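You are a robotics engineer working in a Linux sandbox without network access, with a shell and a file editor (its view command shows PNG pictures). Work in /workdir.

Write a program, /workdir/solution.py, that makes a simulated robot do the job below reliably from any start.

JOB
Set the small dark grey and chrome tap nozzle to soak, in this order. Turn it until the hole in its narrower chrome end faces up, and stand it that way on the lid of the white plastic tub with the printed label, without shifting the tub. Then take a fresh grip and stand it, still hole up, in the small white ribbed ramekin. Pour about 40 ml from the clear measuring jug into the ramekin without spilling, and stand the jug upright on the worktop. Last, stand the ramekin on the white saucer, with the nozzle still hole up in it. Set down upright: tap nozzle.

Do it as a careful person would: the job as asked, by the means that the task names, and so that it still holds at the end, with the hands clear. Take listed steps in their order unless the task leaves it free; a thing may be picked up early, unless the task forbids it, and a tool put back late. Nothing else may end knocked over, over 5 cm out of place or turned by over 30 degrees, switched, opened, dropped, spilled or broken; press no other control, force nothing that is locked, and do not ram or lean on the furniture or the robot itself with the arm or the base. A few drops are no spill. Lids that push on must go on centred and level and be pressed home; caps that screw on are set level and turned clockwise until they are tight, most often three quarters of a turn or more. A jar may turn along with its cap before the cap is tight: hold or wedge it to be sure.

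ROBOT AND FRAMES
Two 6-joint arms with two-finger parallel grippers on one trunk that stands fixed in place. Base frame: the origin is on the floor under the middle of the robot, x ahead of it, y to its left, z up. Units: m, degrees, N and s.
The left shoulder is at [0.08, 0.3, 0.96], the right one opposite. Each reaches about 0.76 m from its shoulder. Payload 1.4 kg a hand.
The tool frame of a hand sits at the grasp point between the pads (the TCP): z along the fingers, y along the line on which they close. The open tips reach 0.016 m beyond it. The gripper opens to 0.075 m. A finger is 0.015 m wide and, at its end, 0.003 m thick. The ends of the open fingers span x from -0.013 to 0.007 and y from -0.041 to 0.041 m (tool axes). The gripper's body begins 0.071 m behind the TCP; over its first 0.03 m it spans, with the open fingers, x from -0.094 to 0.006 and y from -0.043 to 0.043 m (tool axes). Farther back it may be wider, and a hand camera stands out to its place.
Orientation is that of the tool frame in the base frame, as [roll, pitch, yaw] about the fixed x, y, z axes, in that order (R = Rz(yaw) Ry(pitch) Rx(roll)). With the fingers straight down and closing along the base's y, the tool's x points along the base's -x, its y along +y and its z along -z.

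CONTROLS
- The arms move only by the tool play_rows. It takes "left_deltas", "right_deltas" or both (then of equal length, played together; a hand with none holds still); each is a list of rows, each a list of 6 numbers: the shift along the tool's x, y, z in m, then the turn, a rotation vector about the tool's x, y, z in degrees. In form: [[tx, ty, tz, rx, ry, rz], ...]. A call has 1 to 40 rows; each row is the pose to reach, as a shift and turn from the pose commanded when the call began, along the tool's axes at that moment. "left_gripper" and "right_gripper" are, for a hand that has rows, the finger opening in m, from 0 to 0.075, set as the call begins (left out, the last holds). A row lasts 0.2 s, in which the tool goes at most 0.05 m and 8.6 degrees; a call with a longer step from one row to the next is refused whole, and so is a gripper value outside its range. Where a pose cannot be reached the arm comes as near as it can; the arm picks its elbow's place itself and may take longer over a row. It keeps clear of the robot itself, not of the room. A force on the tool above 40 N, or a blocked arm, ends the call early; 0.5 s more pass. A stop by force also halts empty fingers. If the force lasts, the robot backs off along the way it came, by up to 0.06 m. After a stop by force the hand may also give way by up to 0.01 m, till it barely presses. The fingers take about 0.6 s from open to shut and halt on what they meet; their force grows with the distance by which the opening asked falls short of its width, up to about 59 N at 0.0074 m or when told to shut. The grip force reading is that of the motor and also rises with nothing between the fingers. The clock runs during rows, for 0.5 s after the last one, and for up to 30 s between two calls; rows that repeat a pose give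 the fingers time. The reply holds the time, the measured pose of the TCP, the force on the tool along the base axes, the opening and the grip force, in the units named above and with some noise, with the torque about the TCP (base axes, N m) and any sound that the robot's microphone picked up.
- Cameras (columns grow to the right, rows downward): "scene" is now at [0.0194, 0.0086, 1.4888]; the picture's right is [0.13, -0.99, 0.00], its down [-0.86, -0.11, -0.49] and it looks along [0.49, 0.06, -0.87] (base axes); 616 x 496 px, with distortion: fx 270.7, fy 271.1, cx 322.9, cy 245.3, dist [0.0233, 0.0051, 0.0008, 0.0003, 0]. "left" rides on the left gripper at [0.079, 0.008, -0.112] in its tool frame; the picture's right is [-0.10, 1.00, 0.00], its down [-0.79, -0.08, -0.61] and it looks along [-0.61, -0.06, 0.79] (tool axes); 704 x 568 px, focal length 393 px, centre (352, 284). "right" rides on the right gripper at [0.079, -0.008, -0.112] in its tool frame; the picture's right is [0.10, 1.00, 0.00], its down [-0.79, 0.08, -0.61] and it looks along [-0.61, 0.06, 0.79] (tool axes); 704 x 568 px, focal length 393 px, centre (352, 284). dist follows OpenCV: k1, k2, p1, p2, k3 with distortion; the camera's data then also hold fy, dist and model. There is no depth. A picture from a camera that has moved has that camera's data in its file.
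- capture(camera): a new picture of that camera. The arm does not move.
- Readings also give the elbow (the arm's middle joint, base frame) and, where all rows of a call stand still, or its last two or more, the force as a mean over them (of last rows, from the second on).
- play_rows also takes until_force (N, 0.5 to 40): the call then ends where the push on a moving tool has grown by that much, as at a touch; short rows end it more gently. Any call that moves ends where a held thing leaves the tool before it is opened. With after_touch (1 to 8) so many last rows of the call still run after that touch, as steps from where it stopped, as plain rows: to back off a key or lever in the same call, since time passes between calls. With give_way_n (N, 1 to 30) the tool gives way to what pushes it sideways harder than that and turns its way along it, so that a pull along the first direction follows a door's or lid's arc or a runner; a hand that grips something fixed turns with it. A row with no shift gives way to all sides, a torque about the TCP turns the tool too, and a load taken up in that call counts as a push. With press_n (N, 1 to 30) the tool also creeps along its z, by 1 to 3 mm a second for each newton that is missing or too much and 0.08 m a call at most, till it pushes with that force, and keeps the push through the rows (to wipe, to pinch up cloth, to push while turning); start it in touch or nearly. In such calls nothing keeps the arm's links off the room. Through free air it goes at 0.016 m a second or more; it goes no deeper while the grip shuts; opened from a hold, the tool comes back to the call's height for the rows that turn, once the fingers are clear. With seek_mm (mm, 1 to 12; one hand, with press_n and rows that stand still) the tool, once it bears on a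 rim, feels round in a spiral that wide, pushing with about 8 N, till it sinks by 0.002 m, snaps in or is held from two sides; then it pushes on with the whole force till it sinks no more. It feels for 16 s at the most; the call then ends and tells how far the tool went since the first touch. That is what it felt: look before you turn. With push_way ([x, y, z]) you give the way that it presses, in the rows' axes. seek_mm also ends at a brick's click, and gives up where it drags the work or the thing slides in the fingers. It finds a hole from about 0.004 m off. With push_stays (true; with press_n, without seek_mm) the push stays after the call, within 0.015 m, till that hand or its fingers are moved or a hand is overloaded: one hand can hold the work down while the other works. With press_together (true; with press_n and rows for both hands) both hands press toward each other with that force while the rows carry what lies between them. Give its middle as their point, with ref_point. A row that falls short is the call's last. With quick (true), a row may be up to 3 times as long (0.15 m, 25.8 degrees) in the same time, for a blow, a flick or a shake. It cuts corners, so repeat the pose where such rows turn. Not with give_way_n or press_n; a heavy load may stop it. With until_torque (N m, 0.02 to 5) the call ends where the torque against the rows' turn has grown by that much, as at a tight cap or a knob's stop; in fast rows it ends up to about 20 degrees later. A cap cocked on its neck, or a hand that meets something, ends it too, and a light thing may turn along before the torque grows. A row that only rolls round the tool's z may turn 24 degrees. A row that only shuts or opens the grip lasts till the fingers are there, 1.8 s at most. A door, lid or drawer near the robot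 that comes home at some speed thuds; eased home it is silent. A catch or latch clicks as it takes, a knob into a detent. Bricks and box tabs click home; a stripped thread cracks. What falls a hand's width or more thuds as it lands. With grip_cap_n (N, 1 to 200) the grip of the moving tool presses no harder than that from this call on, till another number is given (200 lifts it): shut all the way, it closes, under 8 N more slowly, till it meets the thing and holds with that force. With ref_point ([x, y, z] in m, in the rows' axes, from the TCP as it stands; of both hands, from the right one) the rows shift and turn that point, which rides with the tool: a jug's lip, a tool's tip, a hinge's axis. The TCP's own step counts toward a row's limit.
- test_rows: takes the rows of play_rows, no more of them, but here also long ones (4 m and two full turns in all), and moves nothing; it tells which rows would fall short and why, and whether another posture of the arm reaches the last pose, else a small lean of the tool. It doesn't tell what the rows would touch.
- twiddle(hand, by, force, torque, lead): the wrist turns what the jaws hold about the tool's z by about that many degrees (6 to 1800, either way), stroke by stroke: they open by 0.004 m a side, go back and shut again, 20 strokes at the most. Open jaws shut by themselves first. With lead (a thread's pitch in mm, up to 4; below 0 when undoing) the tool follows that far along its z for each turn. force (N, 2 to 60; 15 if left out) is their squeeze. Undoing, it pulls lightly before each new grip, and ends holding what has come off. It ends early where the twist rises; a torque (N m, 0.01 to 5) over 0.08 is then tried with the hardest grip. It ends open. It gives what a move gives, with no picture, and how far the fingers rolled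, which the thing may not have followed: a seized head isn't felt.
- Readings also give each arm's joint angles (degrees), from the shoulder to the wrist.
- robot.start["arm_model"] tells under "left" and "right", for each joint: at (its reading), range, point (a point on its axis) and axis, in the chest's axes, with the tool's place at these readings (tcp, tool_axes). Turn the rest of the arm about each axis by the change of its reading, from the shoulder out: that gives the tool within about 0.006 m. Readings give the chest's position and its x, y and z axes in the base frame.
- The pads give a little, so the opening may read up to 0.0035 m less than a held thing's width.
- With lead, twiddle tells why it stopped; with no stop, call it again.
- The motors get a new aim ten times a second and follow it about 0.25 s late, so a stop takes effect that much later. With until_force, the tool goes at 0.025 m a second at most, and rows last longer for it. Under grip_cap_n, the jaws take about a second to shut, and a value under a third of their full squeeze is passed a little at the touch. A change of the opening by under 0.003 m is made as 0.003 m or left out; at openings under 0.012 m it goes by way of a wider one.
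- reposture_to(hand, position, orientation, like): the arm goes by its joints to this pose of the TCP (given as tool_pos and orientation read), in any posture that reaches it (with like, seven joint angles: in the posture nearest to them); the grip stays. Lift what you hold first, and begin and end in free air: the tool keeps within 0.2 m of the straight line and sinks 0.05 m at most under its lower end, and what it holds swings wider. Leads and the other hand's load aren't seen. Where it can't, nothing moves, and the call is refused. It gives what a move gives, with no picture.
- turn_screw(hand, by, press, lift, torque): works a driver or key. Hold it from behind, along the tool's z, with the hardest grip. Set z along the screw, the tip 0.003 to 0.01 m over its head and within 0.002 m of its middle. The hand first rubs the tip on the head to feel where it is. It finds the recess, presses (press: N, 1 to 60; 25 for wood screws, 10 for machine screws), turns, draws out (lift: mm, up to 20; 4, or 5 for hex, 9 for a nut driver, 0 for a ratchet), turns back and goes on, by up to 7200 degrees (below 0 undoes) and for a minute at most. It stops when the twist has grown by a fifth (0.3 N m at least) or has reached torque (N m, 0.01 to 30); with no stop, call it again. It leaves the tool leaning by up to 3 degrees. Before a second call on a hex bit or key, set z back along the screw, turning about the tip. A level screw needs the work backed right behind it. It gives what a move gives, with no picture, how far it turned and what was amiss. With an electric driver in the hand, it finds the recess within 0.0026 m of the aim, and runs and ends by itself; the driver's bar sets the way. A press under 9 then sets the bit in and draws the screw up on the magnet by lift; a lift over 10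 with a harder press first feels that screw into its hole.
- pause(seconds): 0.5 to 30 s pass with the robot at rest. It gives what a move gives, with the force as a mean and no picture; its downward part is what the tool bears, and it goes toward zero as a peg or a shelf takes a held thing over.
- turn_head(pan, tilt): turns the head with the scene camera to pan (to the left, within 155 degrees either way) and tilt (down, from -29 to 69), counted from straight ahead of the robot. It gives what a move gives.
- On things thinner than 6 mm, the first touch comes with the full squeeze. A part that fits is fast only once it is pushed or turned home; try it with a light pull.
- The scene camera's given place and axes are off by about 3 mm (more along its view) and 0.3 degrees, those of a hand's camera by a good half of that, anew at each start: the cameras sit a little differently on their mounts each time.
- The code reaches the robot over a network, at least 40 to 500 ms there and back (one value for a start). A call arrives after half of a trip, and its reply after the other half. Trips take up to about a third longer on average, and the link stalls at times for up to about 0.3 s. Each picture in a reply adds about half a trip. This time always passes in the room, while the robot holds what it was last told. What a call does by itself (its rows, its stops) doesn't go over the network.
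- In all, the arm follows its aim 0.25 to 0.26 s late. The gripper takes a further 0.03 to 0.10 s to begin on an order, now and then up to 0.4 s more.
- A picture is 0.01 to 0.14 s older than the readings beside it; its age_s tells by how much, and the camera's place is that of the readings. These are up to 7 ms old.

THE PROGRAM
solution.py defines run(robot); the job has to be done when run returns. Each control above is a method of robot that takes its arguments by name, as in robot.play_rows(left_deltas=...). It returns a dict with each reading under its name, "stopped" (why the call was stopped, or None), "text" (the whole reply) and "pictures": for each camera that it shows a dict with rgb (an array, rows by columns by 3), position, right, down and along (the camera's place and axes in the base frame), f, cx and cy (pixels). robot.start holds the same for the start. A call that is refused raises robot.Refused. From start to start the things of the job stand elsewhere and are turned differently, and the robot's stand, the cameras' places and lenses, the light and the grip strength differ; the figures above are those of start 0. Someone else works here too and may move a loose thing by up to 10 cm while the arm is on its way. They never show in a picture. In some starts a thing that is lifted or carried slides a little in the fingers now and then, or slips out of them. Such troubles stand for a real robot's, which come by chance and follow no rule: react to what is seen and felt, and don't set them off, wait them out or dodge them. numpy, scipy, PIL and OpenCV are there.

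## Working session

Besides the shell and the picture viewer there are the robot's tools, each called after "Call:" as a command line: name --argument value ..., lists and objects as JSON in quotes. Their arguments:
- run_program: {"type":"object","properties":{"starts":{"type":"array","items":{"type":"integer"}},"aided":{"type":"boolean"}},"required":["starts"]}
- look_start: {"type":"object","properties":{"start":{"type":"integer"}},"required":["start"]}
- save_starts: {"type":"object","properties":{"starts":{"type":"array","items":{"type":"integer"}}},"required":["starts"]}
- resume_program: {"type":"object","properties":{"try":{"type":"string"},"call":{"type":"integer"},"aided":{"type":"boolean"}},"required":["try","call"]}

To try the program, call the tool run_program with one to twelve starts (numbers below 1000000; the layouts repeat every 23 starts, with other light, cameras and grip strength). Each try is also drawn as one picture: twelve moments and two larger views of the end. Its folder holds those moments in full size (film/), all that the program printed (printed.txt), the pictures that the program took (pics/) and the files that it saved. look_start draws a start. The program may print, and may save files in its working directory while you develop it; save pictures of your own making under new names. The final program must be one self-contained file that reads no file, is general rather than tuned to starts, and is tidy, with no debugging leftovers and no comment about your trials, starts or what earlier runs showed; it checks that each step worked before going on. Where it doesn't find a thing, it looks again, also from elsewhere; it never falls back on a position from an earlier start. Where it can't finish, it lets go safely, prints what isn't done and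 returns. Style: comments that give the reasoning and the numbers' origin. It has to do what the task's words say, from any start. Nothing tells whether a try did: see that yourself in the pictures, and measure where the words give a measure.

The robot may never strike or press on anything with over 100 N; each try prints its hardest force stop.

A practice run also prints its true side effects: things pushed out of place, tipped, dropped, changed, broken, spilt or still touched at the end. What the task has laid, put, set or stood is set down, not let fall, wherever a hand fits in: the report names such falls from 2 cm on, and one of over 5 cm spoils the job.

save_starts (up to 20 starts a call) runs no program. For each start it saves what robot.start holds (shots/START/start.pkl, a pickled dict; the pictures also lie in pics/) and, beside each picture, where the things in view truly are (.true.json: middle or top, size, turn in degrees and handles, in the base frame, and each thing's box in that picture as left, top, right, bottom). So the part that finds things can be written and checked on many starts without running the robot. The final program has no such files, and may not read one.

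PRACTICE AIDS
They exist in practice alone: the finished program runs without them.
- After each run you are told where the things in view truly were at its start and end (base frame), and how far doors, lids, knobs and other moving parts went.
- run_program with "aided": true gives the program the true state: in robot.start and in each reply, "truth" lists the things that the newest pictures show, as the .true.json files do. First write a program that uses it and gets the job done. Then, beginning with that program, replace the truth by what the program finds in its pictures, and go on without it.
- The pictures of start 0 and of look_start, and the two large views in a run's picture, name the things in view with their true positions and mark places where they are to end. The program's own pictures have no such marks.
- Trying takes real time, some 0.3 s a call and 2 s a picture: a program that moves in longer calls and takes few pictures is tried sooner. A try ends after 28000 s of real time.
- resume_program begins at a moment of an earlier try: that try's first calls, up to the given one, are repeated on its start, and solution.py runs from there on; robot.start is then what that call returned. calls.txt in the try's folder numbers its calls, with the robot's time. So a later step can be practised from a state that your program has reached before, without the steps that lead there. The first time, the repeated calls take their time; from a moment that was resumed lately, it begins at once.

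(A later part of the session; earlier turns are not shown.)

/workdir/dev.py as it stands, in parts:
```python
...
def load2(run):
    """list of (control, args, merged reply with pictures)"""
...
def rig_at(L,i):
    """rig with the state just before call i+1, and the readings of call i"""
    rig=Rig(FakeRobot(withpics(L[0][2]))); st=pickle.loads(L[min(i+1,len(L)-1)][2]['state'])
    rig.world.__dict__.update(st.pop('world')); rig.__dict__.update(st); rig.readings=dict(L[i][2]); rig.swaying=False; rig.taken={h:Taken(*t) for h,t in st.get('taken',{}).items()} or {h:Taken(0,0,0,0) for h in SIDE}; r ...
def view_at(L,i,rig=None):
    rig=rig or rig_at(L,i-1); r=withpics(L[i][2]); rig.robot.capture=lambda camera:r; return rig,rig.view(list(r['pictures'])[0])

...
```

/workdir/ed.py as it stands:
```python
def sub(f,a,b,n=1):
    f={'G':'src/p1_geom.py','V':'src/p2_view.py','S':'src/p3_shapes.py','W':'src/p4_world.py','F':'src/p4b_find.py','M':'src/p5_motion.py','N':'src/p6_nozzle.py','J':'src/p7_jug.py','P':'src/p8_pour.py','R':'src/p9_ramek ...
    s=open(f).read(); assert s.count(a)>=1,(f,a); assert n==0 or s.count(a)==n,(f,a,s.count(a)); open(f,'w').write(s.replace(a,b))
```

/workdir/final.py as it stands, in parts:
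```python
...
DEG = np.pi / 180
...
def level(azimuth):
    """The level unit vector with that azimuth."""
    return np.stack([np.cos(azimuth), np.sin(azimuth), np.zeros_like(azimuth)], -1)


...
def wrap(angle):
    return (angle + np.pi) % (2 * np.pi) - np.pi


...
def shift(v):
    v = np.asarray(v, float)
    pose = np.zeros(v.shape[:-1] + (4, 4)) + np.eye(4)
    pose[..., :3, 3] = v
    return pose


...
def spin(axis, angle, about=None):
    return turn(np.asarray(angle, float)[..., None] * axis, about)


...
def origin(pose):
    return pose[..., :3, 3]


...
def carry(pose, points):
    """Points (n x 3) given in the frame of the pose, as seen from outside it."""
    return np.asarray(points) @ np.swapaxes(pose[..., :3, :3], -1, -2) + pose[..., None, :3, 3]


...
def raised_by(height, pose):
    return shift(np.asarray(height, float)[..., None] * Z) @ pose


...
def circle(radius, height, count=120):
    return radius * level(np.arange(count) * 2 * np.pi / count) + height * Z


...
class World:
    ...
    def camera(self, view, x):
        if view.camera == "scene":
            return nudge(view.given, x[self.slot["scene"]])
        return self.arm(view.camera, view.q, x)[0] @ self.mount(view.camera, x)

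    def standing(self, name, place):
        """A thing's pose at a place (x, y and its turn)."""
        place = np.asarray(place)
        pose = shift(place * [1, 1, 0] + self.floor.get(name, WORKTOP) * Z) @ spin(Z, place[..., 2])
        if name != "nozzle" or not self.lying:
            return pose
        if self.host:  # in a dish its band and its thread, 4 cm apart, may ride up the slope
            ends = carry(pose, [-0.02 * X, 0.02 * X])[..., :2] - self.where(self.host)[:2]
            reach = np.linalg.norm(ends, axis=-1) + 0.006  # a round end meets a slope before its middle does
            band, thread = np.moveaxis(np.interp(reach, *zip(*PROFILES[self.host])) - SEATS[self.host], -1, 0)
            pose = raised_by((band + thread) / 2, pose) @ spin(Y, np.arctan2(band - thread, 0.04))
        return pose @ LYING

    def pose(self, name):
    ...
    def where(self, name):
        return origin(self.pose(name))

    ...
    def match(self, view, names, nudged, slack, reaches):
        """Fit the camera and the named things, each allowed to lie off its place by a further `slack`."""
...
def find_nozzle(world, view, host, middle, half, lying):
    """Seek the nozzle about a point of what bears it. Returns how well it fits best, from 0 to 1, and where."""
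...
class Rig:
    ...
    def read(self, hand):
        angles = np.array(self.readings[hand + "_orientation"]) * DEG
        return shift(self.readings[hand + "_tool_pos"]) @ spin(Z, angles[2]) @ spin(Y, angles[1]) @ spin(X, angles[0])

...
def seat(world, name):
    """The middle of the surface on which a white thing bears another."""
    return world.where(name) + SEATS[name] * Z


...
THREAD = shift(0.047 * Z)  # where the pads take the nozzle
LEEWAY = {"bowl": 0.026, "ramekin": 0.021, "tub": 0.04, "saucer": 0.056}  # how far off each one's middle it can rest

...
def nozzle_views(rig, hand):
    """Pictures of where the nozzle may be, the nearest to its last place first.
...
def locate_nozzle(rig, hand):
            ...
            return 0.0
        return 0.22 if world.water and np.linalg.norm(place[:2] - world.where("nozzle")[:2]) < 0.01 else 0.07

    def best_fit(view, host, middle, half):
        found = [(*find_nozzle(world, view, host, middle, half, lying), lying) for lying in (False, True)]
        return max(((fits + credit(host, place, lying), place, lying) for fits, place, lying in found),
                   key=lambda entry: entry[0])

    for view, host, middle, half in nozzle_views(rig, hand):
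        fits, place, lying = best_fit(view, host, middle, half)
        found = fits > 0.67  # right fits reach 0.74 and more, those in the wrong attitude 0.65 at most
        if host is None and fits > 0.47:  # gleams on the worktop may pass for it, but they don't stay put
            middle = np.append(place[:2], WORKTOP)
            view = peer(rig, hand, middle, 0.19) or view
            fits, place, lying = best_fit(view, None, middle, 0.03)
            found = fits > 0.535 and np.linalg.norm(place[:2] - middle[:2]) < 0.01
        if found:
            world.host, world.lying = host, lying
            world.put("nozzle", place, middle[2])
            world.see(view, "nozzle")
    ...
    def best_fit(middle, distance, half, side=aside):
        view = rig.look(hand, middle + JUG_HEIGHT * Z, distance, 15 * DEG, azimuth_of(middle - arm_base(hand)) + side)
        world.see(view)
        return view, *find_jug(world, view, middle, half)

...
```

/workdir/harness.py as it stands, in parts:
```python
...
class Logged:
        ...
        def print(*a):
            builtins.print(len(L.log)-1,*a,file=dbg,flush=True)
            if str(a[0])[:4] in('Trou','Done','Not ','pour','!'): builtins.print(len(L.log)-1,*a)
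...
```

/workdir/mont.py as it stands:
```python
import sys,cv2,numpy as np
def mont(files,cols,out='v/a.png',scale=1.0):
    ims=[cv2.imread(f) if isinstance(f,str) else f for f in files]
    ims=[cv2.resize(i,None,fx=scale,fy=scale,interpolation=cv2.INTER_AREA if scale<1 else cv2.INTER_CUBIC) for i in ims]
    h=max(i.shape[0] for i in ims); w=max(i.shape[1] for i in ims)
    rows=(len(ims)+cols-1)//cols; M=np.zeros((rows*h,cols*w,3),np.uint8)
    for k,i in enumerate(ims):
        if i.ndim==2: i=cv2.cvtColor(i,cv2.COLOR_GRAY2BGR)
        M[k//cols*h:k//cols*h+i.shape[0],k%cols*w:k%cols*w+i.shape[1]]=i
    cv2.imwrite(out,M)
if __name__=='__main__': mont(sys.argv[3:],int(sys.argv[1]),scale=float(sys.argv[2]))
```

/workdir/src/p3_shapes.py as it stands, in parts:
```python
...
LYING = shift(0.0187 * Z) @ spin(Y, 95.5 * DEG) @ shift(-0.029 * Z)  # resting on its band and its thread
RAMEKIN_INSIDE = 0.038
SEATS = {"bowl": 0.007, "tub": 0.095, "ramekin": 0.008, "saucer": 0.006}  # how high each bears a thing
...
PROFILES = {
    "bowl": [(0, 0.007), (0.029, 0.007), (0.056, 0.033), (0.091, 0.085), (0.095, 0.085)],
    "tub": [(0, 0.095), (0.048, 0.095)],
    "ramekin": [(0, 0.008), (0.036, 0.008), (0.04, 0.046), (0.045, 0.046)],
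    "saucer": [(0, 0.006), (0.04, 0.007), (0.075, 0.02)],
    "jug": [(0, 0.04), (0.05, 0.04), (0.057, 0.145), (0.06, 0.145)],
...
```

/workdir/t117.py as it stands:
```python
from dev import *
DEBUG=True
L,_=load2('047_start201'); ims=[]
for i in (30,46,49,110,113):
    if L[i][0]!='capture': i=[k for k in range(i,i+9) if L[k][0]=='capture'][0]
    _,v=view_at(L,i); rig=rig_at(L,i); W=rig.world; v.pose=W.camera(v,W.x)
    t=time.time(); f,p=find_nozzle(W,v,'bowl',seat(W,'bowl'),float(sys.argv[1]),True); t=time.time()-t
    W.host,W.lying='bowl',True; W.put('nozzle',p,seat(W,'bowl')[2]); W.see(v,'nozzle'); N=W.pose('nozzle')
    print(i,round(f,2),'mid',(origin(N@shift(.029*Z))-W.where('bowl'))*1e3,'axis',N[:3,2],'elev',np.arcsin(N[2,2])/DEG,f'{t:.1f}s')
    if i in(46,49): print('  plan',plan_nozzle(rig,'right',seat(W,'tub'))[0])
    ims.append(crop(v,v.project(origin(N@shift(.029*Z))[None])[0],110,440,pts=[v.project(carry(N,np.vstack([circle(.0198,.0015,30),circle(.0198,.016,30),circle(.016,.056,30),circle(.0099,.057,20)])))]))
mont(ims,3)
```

View /workdir/v/a.png

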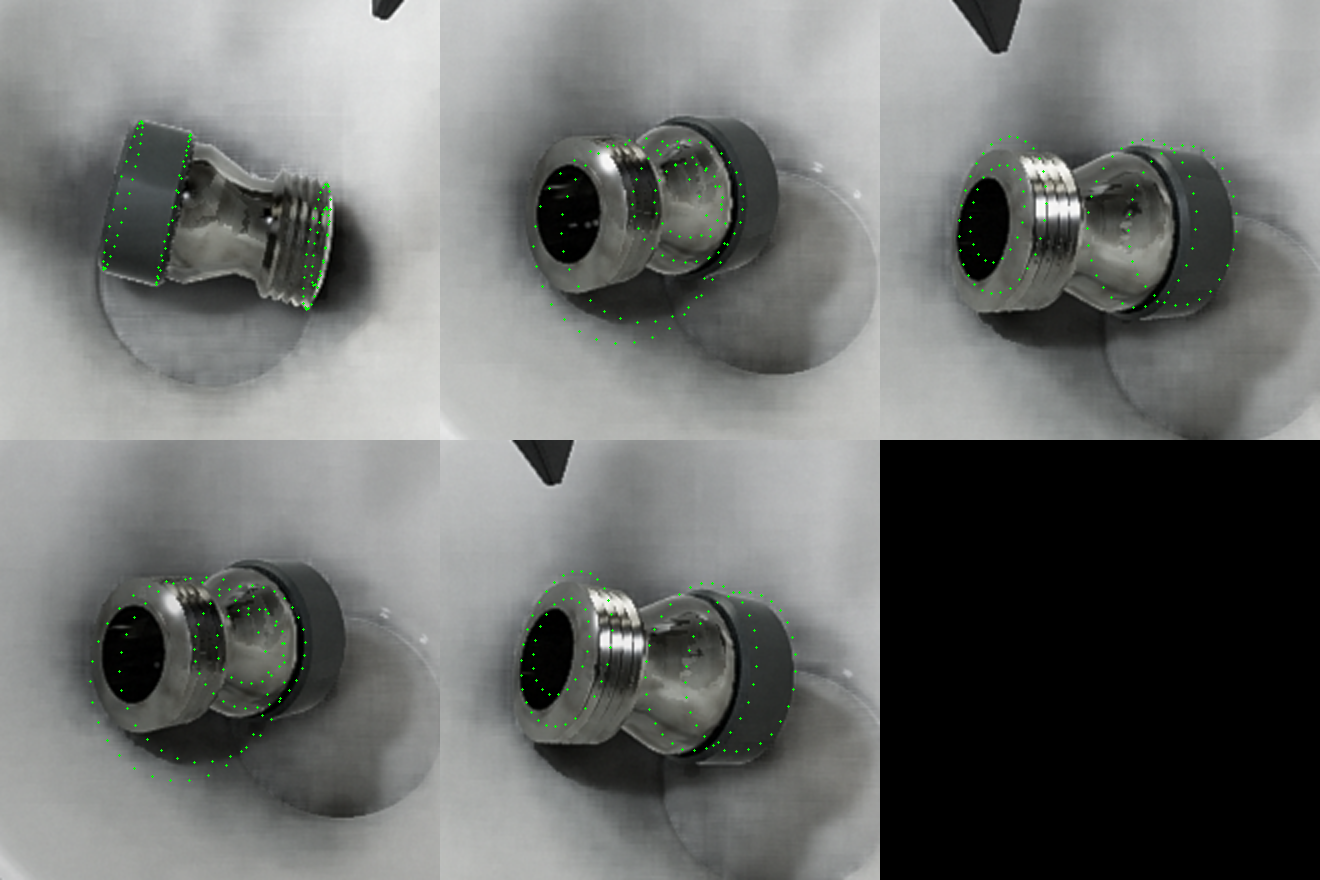

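```bash
cd /workdir; cat > x.py <<'EOF'
from ed import *
sub(W,'''        if self.host:  # in a dish its band and its thread, 4 cm apart, may ride up the slope
            ends = carry(pose, [-0.02 * X, 0.02 * X])[..., :2] - self.where(self.host)[:2]
            reach = np.linalg.norm(ends, axis=-1) + 0.006  # a round end meets a slope before its middle does
            band, thread = np.moveaxis(np.interp(reach, *zip(*PROFILES[self.host])) - SEATS[self.host], -1, 0)
            pose = raised_by((band + thread) / 2, pose) @ spin(Y, np.arctan2(band - thread, 0.04))
        return pose @ LYING
''','''        if self.host != "bowl":
            return pose @ LYING
        # It may ride up the bowl's slope: raise and tilt it till its band and its thread, 4 cm apart, both touch.
        pose, foot = pose @ shift(origin(LYING)[2] * Z), self.where("bowl")
        for _ in range(4):
            x, y, z = np.moveaxis(carry(pose, BEARINGS) - foot, -1, 0)
            depths = np.interp(np.hypot(x, y), *zip(*PROFILES["bowl"])) - z
            band, thread = (end.max(-1) for end in np.split(depths, 2, -1))
            pose = raised_by((band + thread) / 2, pose) @ spin(Y, np.arctan2(band - thread, 0.05))
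        return pose @ shift(-origin(LYING)[2] * Z) @ LYING
''')
sub(S,'''RAMEKIN_INSIDE''','''BEARINGS = carry(LYING, np.vstack([circle(*ring, 16) for ring in (
    (0.0198, 0.0015), (0.0198, 0.016), (0.016, 0.0435), (0.016, 0.056))])) - origin(LYING)[2] * Z  # their edges
RAMEKIN_INSIDE''')
EOF
grep -c RAMEKIN_INSIDE src/p3_shapes.py; python x.py; cat dev.py | head -40; timeout 200 python t117.py 0.042
```

```text
1
import glob,pickle,json,sys,time
for f in sorted(glob.glob('/workdir/src/p*.py')): exec(compile(open(f).read(),f,'exec'))
from mont import mont
np.set_printoptions(precision=4,suppress=True,linewidth=170)
def draw(im,uv,col=(0,255,0),s=1,off=(0,0),r=1):
    for u,v in np.reshape(uv,(-1,2))-off:
        if abs(u)<5000 and abs(v)<5000: cv2.circle(im,(int(round((u+.5)*s-.5)),int(round((v+.5)*s-.5))),r,col,-1)
def bgr(v,g=1): return (255*(v.rgb[...,::-1]/255.)**g).astype(np.uint8).copy()
def load(run): return pickle.load(open(f'/workdir/runs/{run}/log.pkl','rb'))
def tru(r,name):
    t=[x for x in r['truth'] if x['name']==name and (name=='used saucer' or 'centre' in x)]
    return t[0] if t else None
def crop(v,uv,half,size,g=1,pts=(),flip=True):
    c=np.round(uv).astype(int); im=cv2.copyMakeBorder(bgr(v,g),400,400,400,400,0); c=np.clip(c,-200,800); x,y=c-half
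    im=cv2.resize(im[y+400:y+400+2*half,x+400:x+400+2*half],(size,size),interpolation=cv2.INTER_CUBIC)
    for p,col in zip(pts,[(0,255,0),(0,0,255),(255,255,0),(255,0,255)]*3): draw(im,p,col,size/(2*half),(x,y))
    return im[::-1,::-1].copy() if flip and v.camera!='scene' else im
NAMES={'bowl':'noodle bowl','tub':'tub lid','ramekin':'ramekin','saucer':'used saucer','jug':'measuring jug','nozzle':'tap nozzle'}
def tpos(r,n):
    t=tru(r,NAMES[n]) or (tru(r,'saucer') if n=='saucer' else None)
    return None if t is None else np.array(t.get('centre') or t['top'])
def readq(r,h): return np.array(r[h+'_joint angles'])[JOINTS]*DEG
def mkworld(r):
    return World({h:inverse(forward(h,readq(r,h))[0])@View(h,r['pictures'][h]).given for h in SIDE})
def mkview(W,r,mask=True):
    h=list(r['pictures'])[0]; v=View(h,r['pictures'][h])
    if h!='scene':
        v.q=readq(r,h); v.gap=r[h+'_finger_gap']
        if mask:
            for p in hand_parts(v.gap): v.free&=1-v.cover(p,5,W.mount(h))
    v.pose=W.camera(v,W.x)
    return v
def shot(st): return pickle.load(open(f'/workdir/shots/{st}/start.pkl','rb'))
def shot_truth(st):
    T=json.load(open(glob.glob(f"/workdir/shots/{st}/**/*scene.true.json",recursive=True)[0])); return {'truth':T if isinstance(T,list) else T.get('things',T)}
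def true_world(st):
    W=mkworld(shot(st)); T=shot_truth(st)
    for n in RINGS:
        p=tpos(T,n)
        if p is None: p=tpos(T,'nozzle')-[.005,-.002,0]
30 0.83 mid [ 4.1948 -1.9706 25.7   ] axis [-0.1023 -0.9901 -0.0958] elev -5.5 1.7s
46 0.58 mid [-13.8698  28.876   42.1512] axis [ 0.7056 -0.1425 -0.6941] elev -43.95465345883915 1.4s
plan 95.0 180.0 33.0 -10.0 -3.488697667257818 -2.702603208587759
  plan -3.488697667257818
49 0.64 mid [-5.4922 30.674  42.7779] axis [-0.5855  0.5168  0.6245] elev 38.64794110020231 1.4s
plan 50.0 180.0 -14.999999999999998 0.0 1.0 1.0
  plan 1.0
110 0.63 mid [-15.1744  29.8987  44.0511] axis [ 0.6879 -0.1417 -0.7119] elev -45.3880441836197 1.2s
113 0.61 mid [-5.9048 30.5975 42.6706] axis [-0.6049  0.4999  0.6199] elev 38.30542860793872 1.1sTraceback (most recent call last):
  File "/workdir/x.py", line 2, in <module>
    sub(W,'''        if self.host:  # in a dish its band and its thread, 4 cm apart, may ride up the slope
        ^
NameError: name 'W' is not defined
```

```bash
cd /workdir; cat ed.py; sed -i "s/^sub(W,/sub('W',/; s/^sub(S,/sub('S',/" x.py; python x.py; timeout 200 python t117.py 0.042
```

```text
def sub(f,a,b,n=1):
    f={'G':'src/p1_geom.py','V':'src/p2_view.py','S':'src/p3_shapes.py','W':'src/p4_world.py','F':'src/p4b_find.py','M':'src/p5_motion.py','N':'src/p6_nozzle.py','J':'src/p7_jug.py','P':'src/p8_pour.py','R':'src/p9_ramekin.py'}.get(f,f)
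    s=open(f).read(); assert s.count(a)>=1,(f,a); assert n==0 or s.count(a)==n,(f,a,s.count(a)); open(f,'w').write(s.replace(a,b))
30 0.86 mid [ 4.3428 -2.0025 25.4818] axis [-0.1042 -0.99   -0.0946] elev -5.426921388391798 3.0s
46 0.67 mid [-7.3229 30.9389 38.8649] axis [-0.6078  0.5639  0.5592] elev 34.00024476380329 3.1s
plan 50.0 180.0 -21.0 0.0 1.0 1.0
  plan 1.0
49 0.71 mid [-6.6954 31.1564 38.8957] axis [-0.6118  0.5637  0.555 ] elev 33.71100454614325 3.0s
plan 50.0 180.0 -21.0 0.0 1.0 1.0
  plan 1.0
110 0.64 mid [-7.2556 31.5491 39.3868] axis [-0.6159  0.5538  0.5603] elev 34.07722671893447 3.0s
113 0.67 mid [-6.71   31.3382 39.1431] axis [-0.6198  0.5582  0.5515] elev 33.46957053301745 2.9s
```

View /workdir/v/a.png

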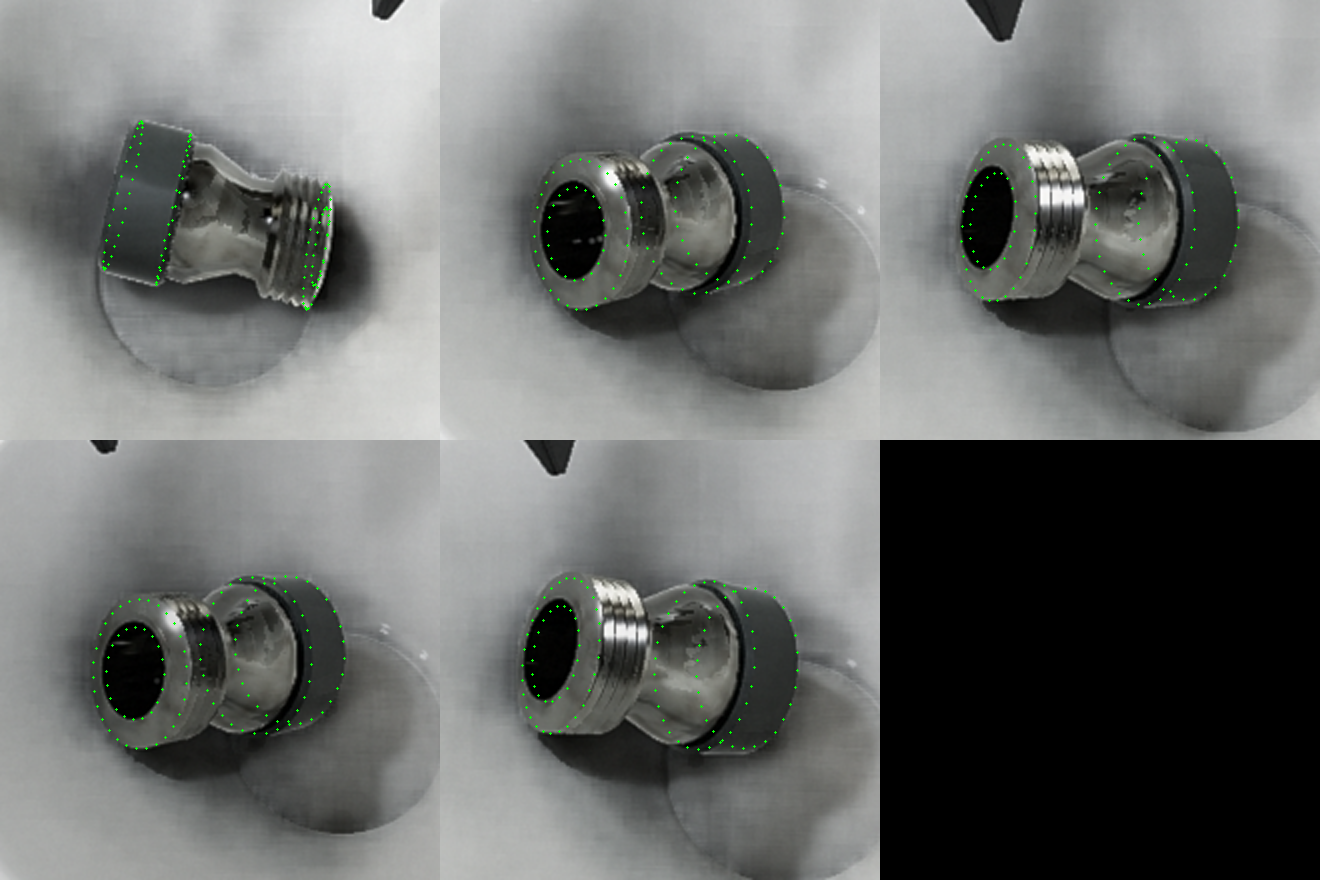

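```bash
cd /workdir; sed -n 40,90p dev.py; grep -n "^nozzle bowl" runs/047_start*/dbg.txt | head -30
```

```text
        if p is None: p=tpos(T,'nozzle')-[.005,-.002,0]
        W.put(n,p[:2])
    j=tru(T,'measuring jug'); yaw=j['yaw']*DEG; W.put('jug',np.r_[(np.array(j['centre'])-.0145*level(np.array(yaw)))[:2],yaw]); return W
def load2(run):
    """list of (control, args, merged reply with pictures)"""
    import os
    log,notes=pickle.load(open(f'/workdir/runs/{run}/log.pkl','rb')); fs=sorted((f for f in os.listdir(f'/workdir/runs/{run}/pics') if f.endswith('.png')),key=lambda f:int(f.split('_')[0]))
    by={c:[f for f in fs if f.endswith(c+'.png')] for c in('left','right','scene')}
    for _,_,r in log[::-1]:
        for c,p in (r.get('pictures') or {}).items(): p['file']=f'/workdir/runs/{run}/pics/'+by[c].pop() if by[c] else None
    for c,p in log[0][2]['pictures'].items(): p['file']=p['file'] or '/workdir/start0/pics/000_%s.png'%c
    out=[];m={}
    for name,kw,r in log:
        m={**{k:v for k,v in m.items() if 'out of reach' not in k},**r,'pictures':r.get('pictures') or {}}; out.append((name,kw,m))
    return out,notes
def withpics(r):
    return {**r,'pictures':{c:{**p,'rgb':cv2.imread(p['file'])[...,::-1]} for c,p in r['pictures'].items()}}
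def jugpose(t):
    return shift(t['centre'])@spin(Z,t['yaw']*DEG)@spin(Y,-t['tilt']*DEG)@shift([-.0145,0,-.0725])

class FakeRobot:
    def __init__(s,start): s.start=start
def rig_at(L,i):
    """rig with the state just before call i+1, and the readings of call i"""
    rig=Rig(FakeRobot(withpics(L[0][2]))); st=pickle.loads(L[min(i+1,len(L)-1)][2]['state'])
    rig.world.__dict__.update(st.pop('world')); rig.__dict__.update(st); rig.readings=dict(L[i][2]); rig.swaying=False; rig.taken={h:Taken(*t) for h,t in st.get('taken',{}).items()} or {h:Taken(0,0,0,0) for h in SIDE}; return rig
def view_at(L,i,rig=None):
    rig=rig or rig_at(L,i-1); r=withpics(L[i][2]); rig.robot.capture=lambda camera:r; return rig,rig.view(list(r['pictures'])[0])

SHOW=JUGERR=lambda *a:''
```

```bash
cd /workdir; cat > x.py <<'EOF'
from ed import *
sub('W','''        if self.host != "bowl":
            return pose @ LYING
        # It may ride up the bowl's slope: raise and tilt it till its band and its thread, 4 cm apart, both touch.
        pose, foot = pose @ shift(origin(LYING)[2] * Z), self.where("bowl")
        for _ in range(4):
            x, y, z = np.moveaxis(carry(pose, BEARINGS) - foot, -1, 0)
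            depths = np.interp(np.hypot(x, y), *zip(*PROFILES["bowl"])) - z
            band, thread = (end.max(-1) for end in np.split(depths, 2, -1))
            pose = raised_by((band + thread) / 2, pose) @ spin(Y, np.arctan2(band - thread, 0.05))
        return pose @ shift(-origin(LYING)[2] * Z) @ LYING
''','''        pose = pose @ shift(AXIS_HEIGHT * Z)
        if self.host:  # it may ride up a dish's slope: raise and tilt it till its two ends, 5 cm apart, both touch
            foot = self.where(self.host)
            for _ in range(4):
                x, y, z = np.moveaxis(carry(pose @ LAID, BEARINGS) - foot, -1, 0)
                depths = np.interp(np.hypot(x, y), *zip(*PROFILES[self.host])) - z
                band, thread = (end.max(-1) for end in np.split(depths, 2, -1))
                pose = raised_by((band + thread) / 2, pose) @ spin(Y, np.arctan2(band - thread, 0.05))
        return pose @ LAID
''')
s=open('src/p3_shapes.py').read()
a=s.index('LYING = '); b=s.index('RAMEKIN_INSIDE')
s=s[:a]+'''# On its side it rests on the edges of its band and its thread: the height of its middle then, and its slant.
BEARINGS = np.vstack([circle(*ring, 16) for ring in ((0.0198, 0.0015), (0.0198, 0.016), (0.016, 0.0435), (0.016, 0.056))])
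AXIS_HEIGHT, LAID = 0.0187, spin(Y, 95.5 * DEG) @ shift(-0.029 * Z)
LYING = shift(AXIS_HEIGHT * Z) @ LAID
'''+s[b:]
s=s.replace('''BEARINGS = np.vstack([circle(*ring, 16) for ring in ((0.0198, 0.0015), (0.0198, 0.016), (0.016, 0.0435), (0.016, 0.056))])''','''BEARINGS = np.vstack([circle(radius, height, 16)
                      for radius, height in ((0.0198, 0.0015), (0.0198, 0.016), (0.016, 0.0435), (0.016, 0.056))])''')
open('src/p3_shapes.py','w').write(s)
sub('N','LEEWAY = {"bowl": 0.026,','LEEWAY = {"bowl": 0.042,')
sub('N','''    for view, host, middle, half in nozzle_views(rig, hand):
        fits, place, lying = best_fit(view, host, middle, half)
        found = fits > 0.67  # right fits reach 0.74 and more, those in the wrong attitude 0.65 at most
''','''    former = np.full(3, np.inf)
    for view, host, middle, half in nozzle_views(rig, hand):
        fits, place, lying = best_fit(view, host, middle, half)
        found = fits > 0.67  # right fits reach 0.74 and more, those in the wrong attitude 0.65 at most
        if host and lying and fits > 0.58:  # propped on a slope it fits less well: then two views have to agree
            thread = place * [1, 1, 0] + 0.02 * level(place[2])
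            found, former = found or np.linalg.norm(thread - former) < 0.005, thread
''')
EOF
python x.py; nproc; ls runs/046* runs/047* -d; cat runs/047_start174/dbg.txt 2>/dev/null | head -3; grep -h "nozzle ramekin" runs/04[67]*/dbg.txt runs/03[89]*/dbg.txt | cut -c1-200 | head -5;  grep -n "nozzle bowl" runs/047_start201/dbg.txt | cut -c1-220
```

```text
2
runs/046_start165
runs/046_start174
runs/046_start175
runs/046_start176
runs/046_start177
runs/046_start178
runs/046_start179
runs/046_start188
runs/047_start165
runs/047_start180
runs/047_start183
runs/047_start184
runs/047_start185
runs/047_start188
runs/047_start195
runs/047_start197
runs/047_start198
runs/047_start200
runs/047_start201
runs/047_start211
87 nozzle ramekin [0.5472 0.1158 0.858 ] [(np.float64(0.98), array([0.5523, 0.1211, 0.0004])), (np.float64(0.62), array([ 0.5321,  0.0985, -3.0119]))] 
90 nozzle ramekin [0.5472 0.1157 0.858 ] [(np.float64(0.95), array([0.5523, 0.1211, 0.0123])), (np.float64(0.67), array([0.5351, 0.1228, 0.1288]))] 
220 nozzle ramekin [0.547  0.1158 0.858 ] [(np.float64(0.9), array([ 0.5517,  0.1211, -0.0008])), (np.float64(0.7), array([0.5352, 0.1232, 0.1279]))] 
278 nozzle ramekin [0.5454 0.125  0.858 ] [(np.float64(0.9), array([ 0.551 ,  0.126 , -0.0064])), (np.float64(0.6), array([0.5442, 0.1056, 0.327 ]))] 
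304 nozzle ramekin [ 0.6517 -0.0674  0.864 ] [(np.float64(0.9), array([ 0.6551, -0.0689, -0.0045])), (np.float64(0.59), array([ 0.6446, -0.0545, -0.3639]))] 
3:30 nozzle bowl [ 0.5482 -0.2995  0.857 ] [(np.float64(0.31), array([ 0.5399, -0.3074,  0.0235])), (np.float64(0.83), array([ 0.5522, -0.3016, -1.675 ]))] 
8:46 nozzle bowl [ 0.5473 -0.2998  0.857 ] [(np.float64(0.33), array([ 0.5322, -0.283 ,  0.0124])), (np.float64(0.53), array([ 0.5442, -0.2964,  0.7224]))] 
9:49 nozzle bowl [ 0.5476 -0.2997  0.857 ] [(np.float64(0.35), array([ 0.5588, -0.2772,  0.0152])), (np.float64(0.49), array([ 0.5461, -0.2802, -0.7192]))] 
28:110 nozzle bowl [ 0.5473 -0.2998  0.857 ] [(np.float64(0.26), array([ 0.5319, -0.2834,  0.0084])), (np.float64(0.47), array([ 0.5442, -0.2962,  0.7151]))] 
29:113 nozzle bowl [ 0.5472 -0.2998  0.857 ] [(np.float64(0.37), array([ 0.5329, -0.2881, -0.0128])), (np.float64(0.41), array([ 0.5384, -0.2765, -0.5257]))] 
49:174 nozzle bowl [ 0.5472 -0.2998  0.857 ] [(np.float64(0.34), array([ 0.5332, -0.2924,  0.0024])), (np.float64(0.53), array([ 0.544 , -0.2965,  0.7211]))] 
50:177 nozzle bowl [ 0.5472 -0.2998  0.857 ] [(np.float64(0.33), array([ 0.5331, -0.2883,  0.0009])), (np.float64(0.41), array([ 0.5474, -0.2753, -0.3209]))] 
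69:235 nozzle bowl [ 0.547  -0.2999  0.857 ] [(np.float64(0.32), array([ 0.5326, -0.2829, -0.0051])), (np.float64(0.5), array([ 0.5439, -0.2962,  0.7131]))] 
70:238 nozzle bowl [ 0.547  -0.2999  0.857 ] [(np.float64(0.35), array([ 0.5328, -0.2883, -0.001 ])), (np.float64(0.42), array([ 0.5363, -0.2768, -0.6903]))] 
89:296 nozzle bowl [ 0.5469 -0.2999  0.857 ] [(np.float64(0.3), array([ 0.5618, -0.2843, -0.0062])), (np.float64(0.51), array([ 0.5438, -0.2964,  0.7356]))] 
90:299 nozzle bowl [ 0.5469 -0.2999  0.857 ] [(np.float64(0.34), array([ 0.533 , -0.2883, -0.0173])), (np.float64(0.42), array([ 0.5452, -0.2753, -0.3297]))] 
109:357 nozzle bowl [ 0.5469 -0.3     0.857 ] [(np.float64(0.31), array([ 0.5318, -0.2834,  0.0174])), (np.float64(0.5), array([ 0.5436, -0.2961,  0.7084]))] 
110:360 nozzle bowl [ 0.5469 -0.3     0.857 ] [(np.float64(0.33), array([ 0.5328, -0.2884,  0.0021])), (np.float64(0.4), array([ 0.539 , -0.2848,  1.2302]))] 
129:418 nozzle bowl [ 0.5468 -0.3001  0.857 ] [(np.float64(0.3), array([ 0.5317, -0.2838,  0.0142])), (np.float64(0.51), array([ 0.5436, -0.2963,  0.7188]))] 
130:421 nozzle bowl [ 0.5468 -0.3001  0.857 ] [(np.float64(0.34), array([ 0.533 , -0.2882,  0.002 ])), (np.float64(0.43), array([ 0.5421, -0.2819, -0.7741]))] 
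```

```bash
cd /workdir; cat > x.py <<'EOF'
from ed import *
sub('N','''if host and lying and fits > 0.58:  # propped on a slope it fits less well: then two views have to agree''','''if host == "bowl" and lying and fits > 0.58:  # propped on the slope it fits less well: two views must agree''')
EOF
python x.py
cat > t118.py <<'EOF'
from dev import *
import re,os
DEBUG=False
runs=sorted(os.path.basename(d) for d in glob.glob('runs/04[67]_start*'))[int(sys.argv[1])::2]
for run in runs:
    L,_=load2(run); rows=[l for l in open(f'runs/{run}/dbg.txt') if re.match(r'\d+ nozzle (bowl|ramekin|tub|saucer)',l)]
    if run.endswith('201'): rows=[l for l in rows if 'bowl' in l][:9]+[l for l in rows if 'bowl' not in l][:6]
    for l in rows:
        i=int(l.split()[0]); host=l.split()[2]
        if host=='tub': continue
        old=[(float(a),np.array([float(x) for x in b.split(',')]) if b else None) for a,b in re.findall(r'\((?:np.float64\()?([\d.]+)\)?, (?:array\(\[([^\]]*)\]\)|None)\)',l)]
        try:
            k=max(k for k in range(i+1) if L[k][0]=='capture')
            _,v=view_at(L,k); rig=rig_at(L,k); W=rig.world; v.pose=W.camera(v,W.x)
            new=[find_nozzle(W,v,host,seat(W,host),LEEWAY[host],ly) if (ly or host=='bowl') else old[0] for ly in (False,True)]
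        except Exception as e: print(run,i,'ERR',e); continue
        d=(new[1][1]-old[1][1]) if new[1][1] is not None and old[1][1] is not None else np.full(3,np.nan)
        print(run[:3],run[-3:],i,host,'stand %.2f>%.2f lie %.2f>%.2f'%(old[0][0],new[0][0],old[1][0],new[1][0]),'d %.1f %.1f %.0f'%(d[0]*1e3,d[1]*1e3,wrap(d[2])/DEG),flush=True)
EOF
export OMP_NUM_THREADS=1 OPENBLAS_NUM_THREADS=1; (timeout 280 python t118.py 0 > o1.txt 2>&1 &  timeout 280 python t118.py 1 > o2.txt 2>&1; wait); cat o1.txt o2.txt | sort -k4,4 -s
```

```text
046 165 27 bowl stand 0.34>0.39 lie 0.73>0.73 d 0.4 0.1 0
046 175 27 bowl stand 0.28>0.28 lie 0.52>0.55 d -0.1 -0.1 -1
046 175 30 bowl stand 0.29>0.30 lie 0.77>0.71 d 0.3 -0.0 0
046 175 65 bowl stand 0.28>0.28 lie 0.58>0.70 d 1.3 -0.1 2
046 175 68 bowl stand 0.31>0.29 lie 0.69>0.70 d 0.3 -0.1 -0
046 177 27 bowl stand 0.32>0.33 lie 0.55>0.77 d 0.2 -0.7 -1
046 177 30 bowl stand 0.33>0.29 lie 0.73>0.70 d 0.2 0.0 -0
046 179 27 bowl stand 0.32>0.33 lie 0.75>0.75 d 0.4 0.0 0
046 179 44 bowl stand 0.30>0.33 lie 0.91>0.90 d 0.2 -0.0 0
047 165 27 bowl stand 0.38>0.38 lie 0.71>0.71 d 0.4 0.1 -0
047 183 27 bowl stand 0.38>0.36 lie 0.90>0.91 d 0.4 -0.0 0
047 185 27 bowl stand 0.37>0.38 lie 0.75>0.75 d 0.3 0.0 0
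047 195 27 bowl stand 0.34>0.38 lie 0.85>0.88 d 0.4 0.1 -0
047 198 27 bowl stand 0.36>0.29 lie 0.61>0.66 d 1.5 -0.3 3
047 198 30 bowl stand 0.31>0.32 lie 0.78>0.78 d 0.2 -0.0 -0
047 198 64 bowl stand 0.33>0.30 lie 0.80>0.77 d 0.2 -0.0 -0
047 201 30 bowl stand 0.31>0.41 lie 0.83>0.85 d 0.3 0.1 -0
047 201 46 bowl stand 0.33>0.34 lie 0.53>0.65 d -4.0 27.8 96
047 201 49 bowl stand 0.35>0.35 lie 0.49>0.72 d -5.1 11.6 178
047 201 110 bowl stand 0.26>0.30 lie 0.47>0.64 d -4.1 27.9 97
047 201 113 bowl stand 0.37>0.37 lie 0.41>0.66 d 2.1 7.8 167
047 201 174 bowl stand 0.34>0.33 lie 0.53>0.76 d -4.1 28.2 97
047 201 177 bowl stand 0.33>0.33 lie 0.41>0.66 d -7.1 6.5 155
047 201 235 bowl stand 0.32>0.34 lie 0.50>0.64 d -4.1 27.8 97
047 201 238 bowl stand 0.35>0.35 lie 0.42>0.65 d 6.6 9.2 166
046 174 27 bowl stand 0.33>0.32 lie 0.78>0.77 d 0.2 0.1 -0
046 176 27 bowl stand 0.38>0.37 lie 0.71>0.71 d 0.4 0.1 -0
046 178 27 bowl stand 0.34>0.36 lie 0.83>0.88 d 0.6 0.0 -0
046 188 27 bowl stand 0.25>0.25 lie 0.65>0.68 d 0.3 -0.0 -0
046 188 30 bowl stand 0.34>0.39 lie 0.74>0.74 d 0.2 0.0 -0
046 188 329 bowl stand 0.00>0.00 lie 0.00>0.00 d nan nan nan
046 188 332 bowl stand 0.00>0.00 lie 0.00>0.00 d nan nan nan
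047 180 27 bowl stand 0.36>0.35 lie 0.83>0.83 d 0.3 0.1 -0
047 184 27 bowl stand 0.35>0.33 lie 0.89>0.89 d 0.4 0.1 -0
047 188 27 bowl stand 0.27>0.25 lie 0.75>0.67 d -0.1 0.3 0
047 197 27 bowl stand 0.24>0.24 lie 0.82>0.83 d 0.1 0.1 -0
047 200 27 bowl stand 0.30>0.30 lie 0.58>0.76 d 0.1 -0.6 -0
047 200 30 bowl stand 0.33>0.32 lie 0.74>0.74 d 0.2 -0.0 -0
047 211 27 bowl stand 0.35>0.35 lie 0.62>0.59 d 0.1 -0.0 -0
047 211 30 bowl stand 0.36>0.35 lie 0.84>0.87 d 0.3 0.1 0
046 165 87 ramekin stand 0.98>0.98 lie 0.62>0.65 d 19.8 12.5 -116
046 165 90 ramekin stand 0.95>0.95 lie 0.67>0.67 d 16.2 -12.0 65
046 165 220 ramekin stand 0.90>0.90 lie 0.70>0.51 d 19.2 -11.9 77
046 165 278 ramekin stand 0.90>0.90 lie 0.60>0.58 d -3.4 24.5 -23
046 165 304 ramekin stand 0.90>0.90 lie 0.59>0.67 d 5.5 -5.6 -2
046 175 129 ramekin stand 1.00>1.00 lie 0.64>0.63 d -21.1 -13.9 55
046 175 132 ramekin stand 0.98>0.98 lie 0.51>0.65 d -17.1 -17.7 -141
046 175 260 ramekin stand 1.00>1.00 lie 0.57>0.55 d -1.1 15.3 152
046 175 284 ramekin stand 0.82>0.82 lie 0.48>0.51 d -14.2 4.9 73
046 177 91 ramekin stand 1.00>1.00 lie 0.63>0.62 d -23.5 -7.7 -89
046 177 94 ramekin stand 1.00>1.00 lie 0.54>0.59 d -6.2 1.6 82
046 177 206 ramekin stand 1.00>1.00 lie 0.53>0.59 d -4.7 -13.8 81
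046 177 234 ramekin stand 0.78>0.78 lie 0.65>0.59 d 14.7 -2.3 -0
046 179 107 ramekin stand 1.00>1.00 lie 0.64>0.60 d 3.4 16.0 159
046 179 110 ramekin stand 1.00>1.00 lie 0.53>0.57 d 6.4 14.5 129
046 179 216 ramekin stand 1.00>1.00 lie 0.56>0.58 d -3.1 -4.1 -104
046 179 244 ramekin stand 0.72>0.72 lie 0.56>0.49 d -17.3 11.2 16
047 165 86 ramekin stand 0.98>0.98 lie 0.47>0.57 d 15.5 -15.5 -93
047 165 89 ramekin stand 0.95>0.95 lie 0.52>0.67 d -15.9 1.6 -112
047 165 217 ramekin stand 0.88>0.88 lie 0.67>0.57 d 14.5 -18.7 -51
047 165 243 ramekin stand 0.60>0.60 lie 0.61>0.53 d -17.2 20.3 103
047 183 83 ramekin stand 1.00>1.00 lie 0.57>0.61 d 17.4 0.6 73
047 183 86 ramekin stand 1.00>1.00 lie 0.46>0.56 d -22.2 0.7 -19
047 183 209 ramekin stand 1.00>1.00 lie 0.56>0.65 d -26.1 -19.3 1
047 183 237 ramekin stand 0.85>0.85 lie 0.47>0.45 d 5.9 -2.5 175
047 185 83 ramekin stand 1.00>1.00 lie 0.47>0.64 d 1.2 4.3 75
047 185 86 ramekin stand 0.98>0.98 lie 0.59>0.64 d -19.3 -17.2 -144
047 185 216 ramekin stand 1.00>1.00 lie 0.52>0.68 d 0.9 16.1 153
047 185 241 ramekin stand 0.60>0.60 lie 0.49>0.58 d -7.5 18.7 -88
047 195 86 ramekin stand 1.00>1.00 lie 0.62>0.55 d -19.8 -1.7 -74
047 195 89 ramekin stand 0.98>0.98 lie 0.66>0.60 d -15.0 -3.2 -67
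047 195 206 ramekin stand 0.95>0.95 lie 0.63>0.67 d -15.1 -10.3 -52
047 195 234 ramekin stand 0.80>0.80 lie 0.59>0.59 d 4.7 -5.9 6
047 198 122 ramekin stand 1.00>1.00 lie 0.68>0.59 d -11.5 -20.7 77
047 198 125 ramekin stand 1.00>1.00 lie 0.65>0.64 d -20.4 -13.6 55
047 198 250 ramekin stand 0.98>0.98 lie 0.53>0.53 d -25.8 -10.7 179
047 198 276 ramekin stand 0.82>0.82 lie 0.54>0.48 d 9.9 28.6 -55
047 201 91 ramekin stand 0.46>0.46 lie 0.38>0.48 d -14.8 -18.0 -63
047 201 94 ramekin stand 0.53>0.53 lie 0.48>0.59 d -7.1 -8.0 61
046 174 101 ramekin stand 1.00>1.00 lie 0.55>0.55 d 1.0 16.4 -1
046 174 104 ramekin stand 1.00>1.00 lie 0.52>0.56 d 2.4 5.4 5
046 174 214 ramekin stand 1.00>1.00 lie 0.61>0.58 d 9.1 -3.0 -81
046 174 242 ramekin stand 0.65>0.65 lie 0.50>0.55 d -14.9 -21.5 -73
046 176 87 ramekin stand 1.00>1.00 lie 0.60>0.55 d -20.9 -0.2 -49
046 176 90 ramekin stand 1.00>1.00 lie 0.54>0.61 d -1.2 -7.3 21
046 176 215 ramekin stand 0.98>0.98 lie 0.68>0.61 d -23.3 -12.4 -40
046 176 241 ramekin stand 0.78>0.78 lie 0.53>0.73 d 8.5 -22.0 77
046 178 87 ramekin stand 1.00>1.00 lie 0.62>0.64 d -15.6 -2.7 -69
046 178 90 ramekin stand 0.98>0.98 lie 0.61>0.59 d -17.6 -2.5 -70
046 178 227 ramekin stand 1.00>1.00 lie 0.58>0.59 d 2.3 -18.8 165
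046 178 258 ramekin stand 0.75>0.75 lie 0.56>0.54 d 8.3 -3.3 -6
046 188 91 ramekin stand 0.98>0.98 lie 0.58>0.52 d 10.6 22.3 117
046 188 94 ramekin stand 0.92>0.92 lie 0.51>0.61 d -34.6 -0.9 18
046 188 217 ramekin stand 0.90>0.90 lie 0.48>0.62 d 22.9 -15.3 -150
046 188 238 ramekin stand 0.62>0.62 lie 0.55>0.60 d -7.8 -3.0 -70
046 188 275 ramekin stand 0.55>0.55 lie 0.48>0.60 d -4.5 23.2 -29
046 188 278 ramekin stand 0.70>0.70 lie 0.50>0.64 d -10.9 6.7 -51
046 188 305 ramekin stand 0.57>0.57 lie 0.50>0.55 d -20.9 -4.0 104
046 188 308 ramekin stand 0.57>0.57 lie 0.45>0.63 d -16.0 23.4 121
046 188 366 ramekin stand 0.68>0.68 lie 0.60>0.55 d 29.8 10.2 -33
047 180 86 ramekin stand 1.00>1.00 lie 0.65>0.62 d -2.2 -0.6 -165
047 180 89 ramekin stand 1.00>1.00 lie 0.61>0.64 d 6.3 3.2 -113
047 180 217 ramekin stand 1.00>1.00 lie 0.56>0.57 d 9.2 -2.6 161
047 180 246 ramekin stand 0.85>0.85 lie 0.50>0.56 d -25.5 16.4 3
047 184 84 ramekin stand 1.00>1.00 lie 0.56>0.53 d -13.5 0.1 -66
047 184 87 ramekin stand 1.00>1.00 lie 0.62>0.59 d -18.3 -2.5 -59
047 184 219 ramekin stand 0.98>0.98 lie 0.57>0.57 d -9.6 -5.7 61
047 184 249 ramekin stand 0.75>0.75 lie 0.40>0.70 d -6.9 20.1 -76
047 188 85 ramekin stand 1.00>1.00 lie 0.60>0.55 d -22.5 3.9 31
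047 188 88 ramekin stand 1.00>1.00 lie 0.53>0.50 d -2.7 13.3 -152
047 188 226 ramekin stand 1.00>1.00 lie 0.51>0.45 d 9.3 -27.9 -82
047 188 255 ramekin stand 0.92>0.92 lie 0.70>0.67 d -6.4 4.7 -20
047 197 83 ramekin stand 1.00>1.00 lie 0.53>0.56 d 1.5 -2.2 139
047 197 86 ramekin stand 1.00>1.00 lie 0.53>0.58 d -21.2 -16.0 8
047 197 196 ramekin stand 1.00>1.00 lie 0.53>0.54 d 3.0 16.6 169
047 197 234 ramekin stand 0.52>0.52 lie 0.44>0.64 d -19.9 18.3 14
047 197 243 ramekin stand 0.76>0.76 lie 0.43>0.61 d -11.0 20.0 16
047 200 91 ramekin stand 1.00>1.00 lie 0.57>0.55 d -28.7 -10.0 -44
047 200 94 ramekin stand 1.00>1.00 lie 0.60>0.59 d -15.8 7.7 -108
047 200 117 ramekin stand 1.00>1.00 lie 0.53>0.57 d -29.2 -4.2 87
047 200 228 ramekin stand 1.00>1.00 lie 0.56>0.58 d -0.6 13.6 102
047 200 254 ramekin stand 0.90>0.90 lie 0.64>0.63 d 14.8 -2.6 1
047 211 88 ramekin stand 0.95>0.95 lie 0.55>0.56 d 7.3 8.6 8
047 211 91 ramekin stand 0.95>0.95 lie 0.61>0.63 d 7.5 7.9 18
047 211 220 ramekin stand 0.88>0.88 lie 0.59>0.56 d 6.4 8.9 10
047 211 248 ramekin stand 0.95>0.95 lie 0.58>0.58 d -4.8 -3.4 -175
047 201 76 saucer stand 0.00>0.00 lie 0.31>0.26 d 9.0 -13.8 98
047 201 79 saucer stand 0.00>0.00 lie 0.33>0.31 d -5.2 -3.6 -15
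046 188 311 saucer stand 0.36>0.36 lie 0.53>0.49 d 1.0 1.6 1
046 188 314 saucer stand 0.28>0.28 lie 0.54>0.59 d -18.6 25.0 -13
```

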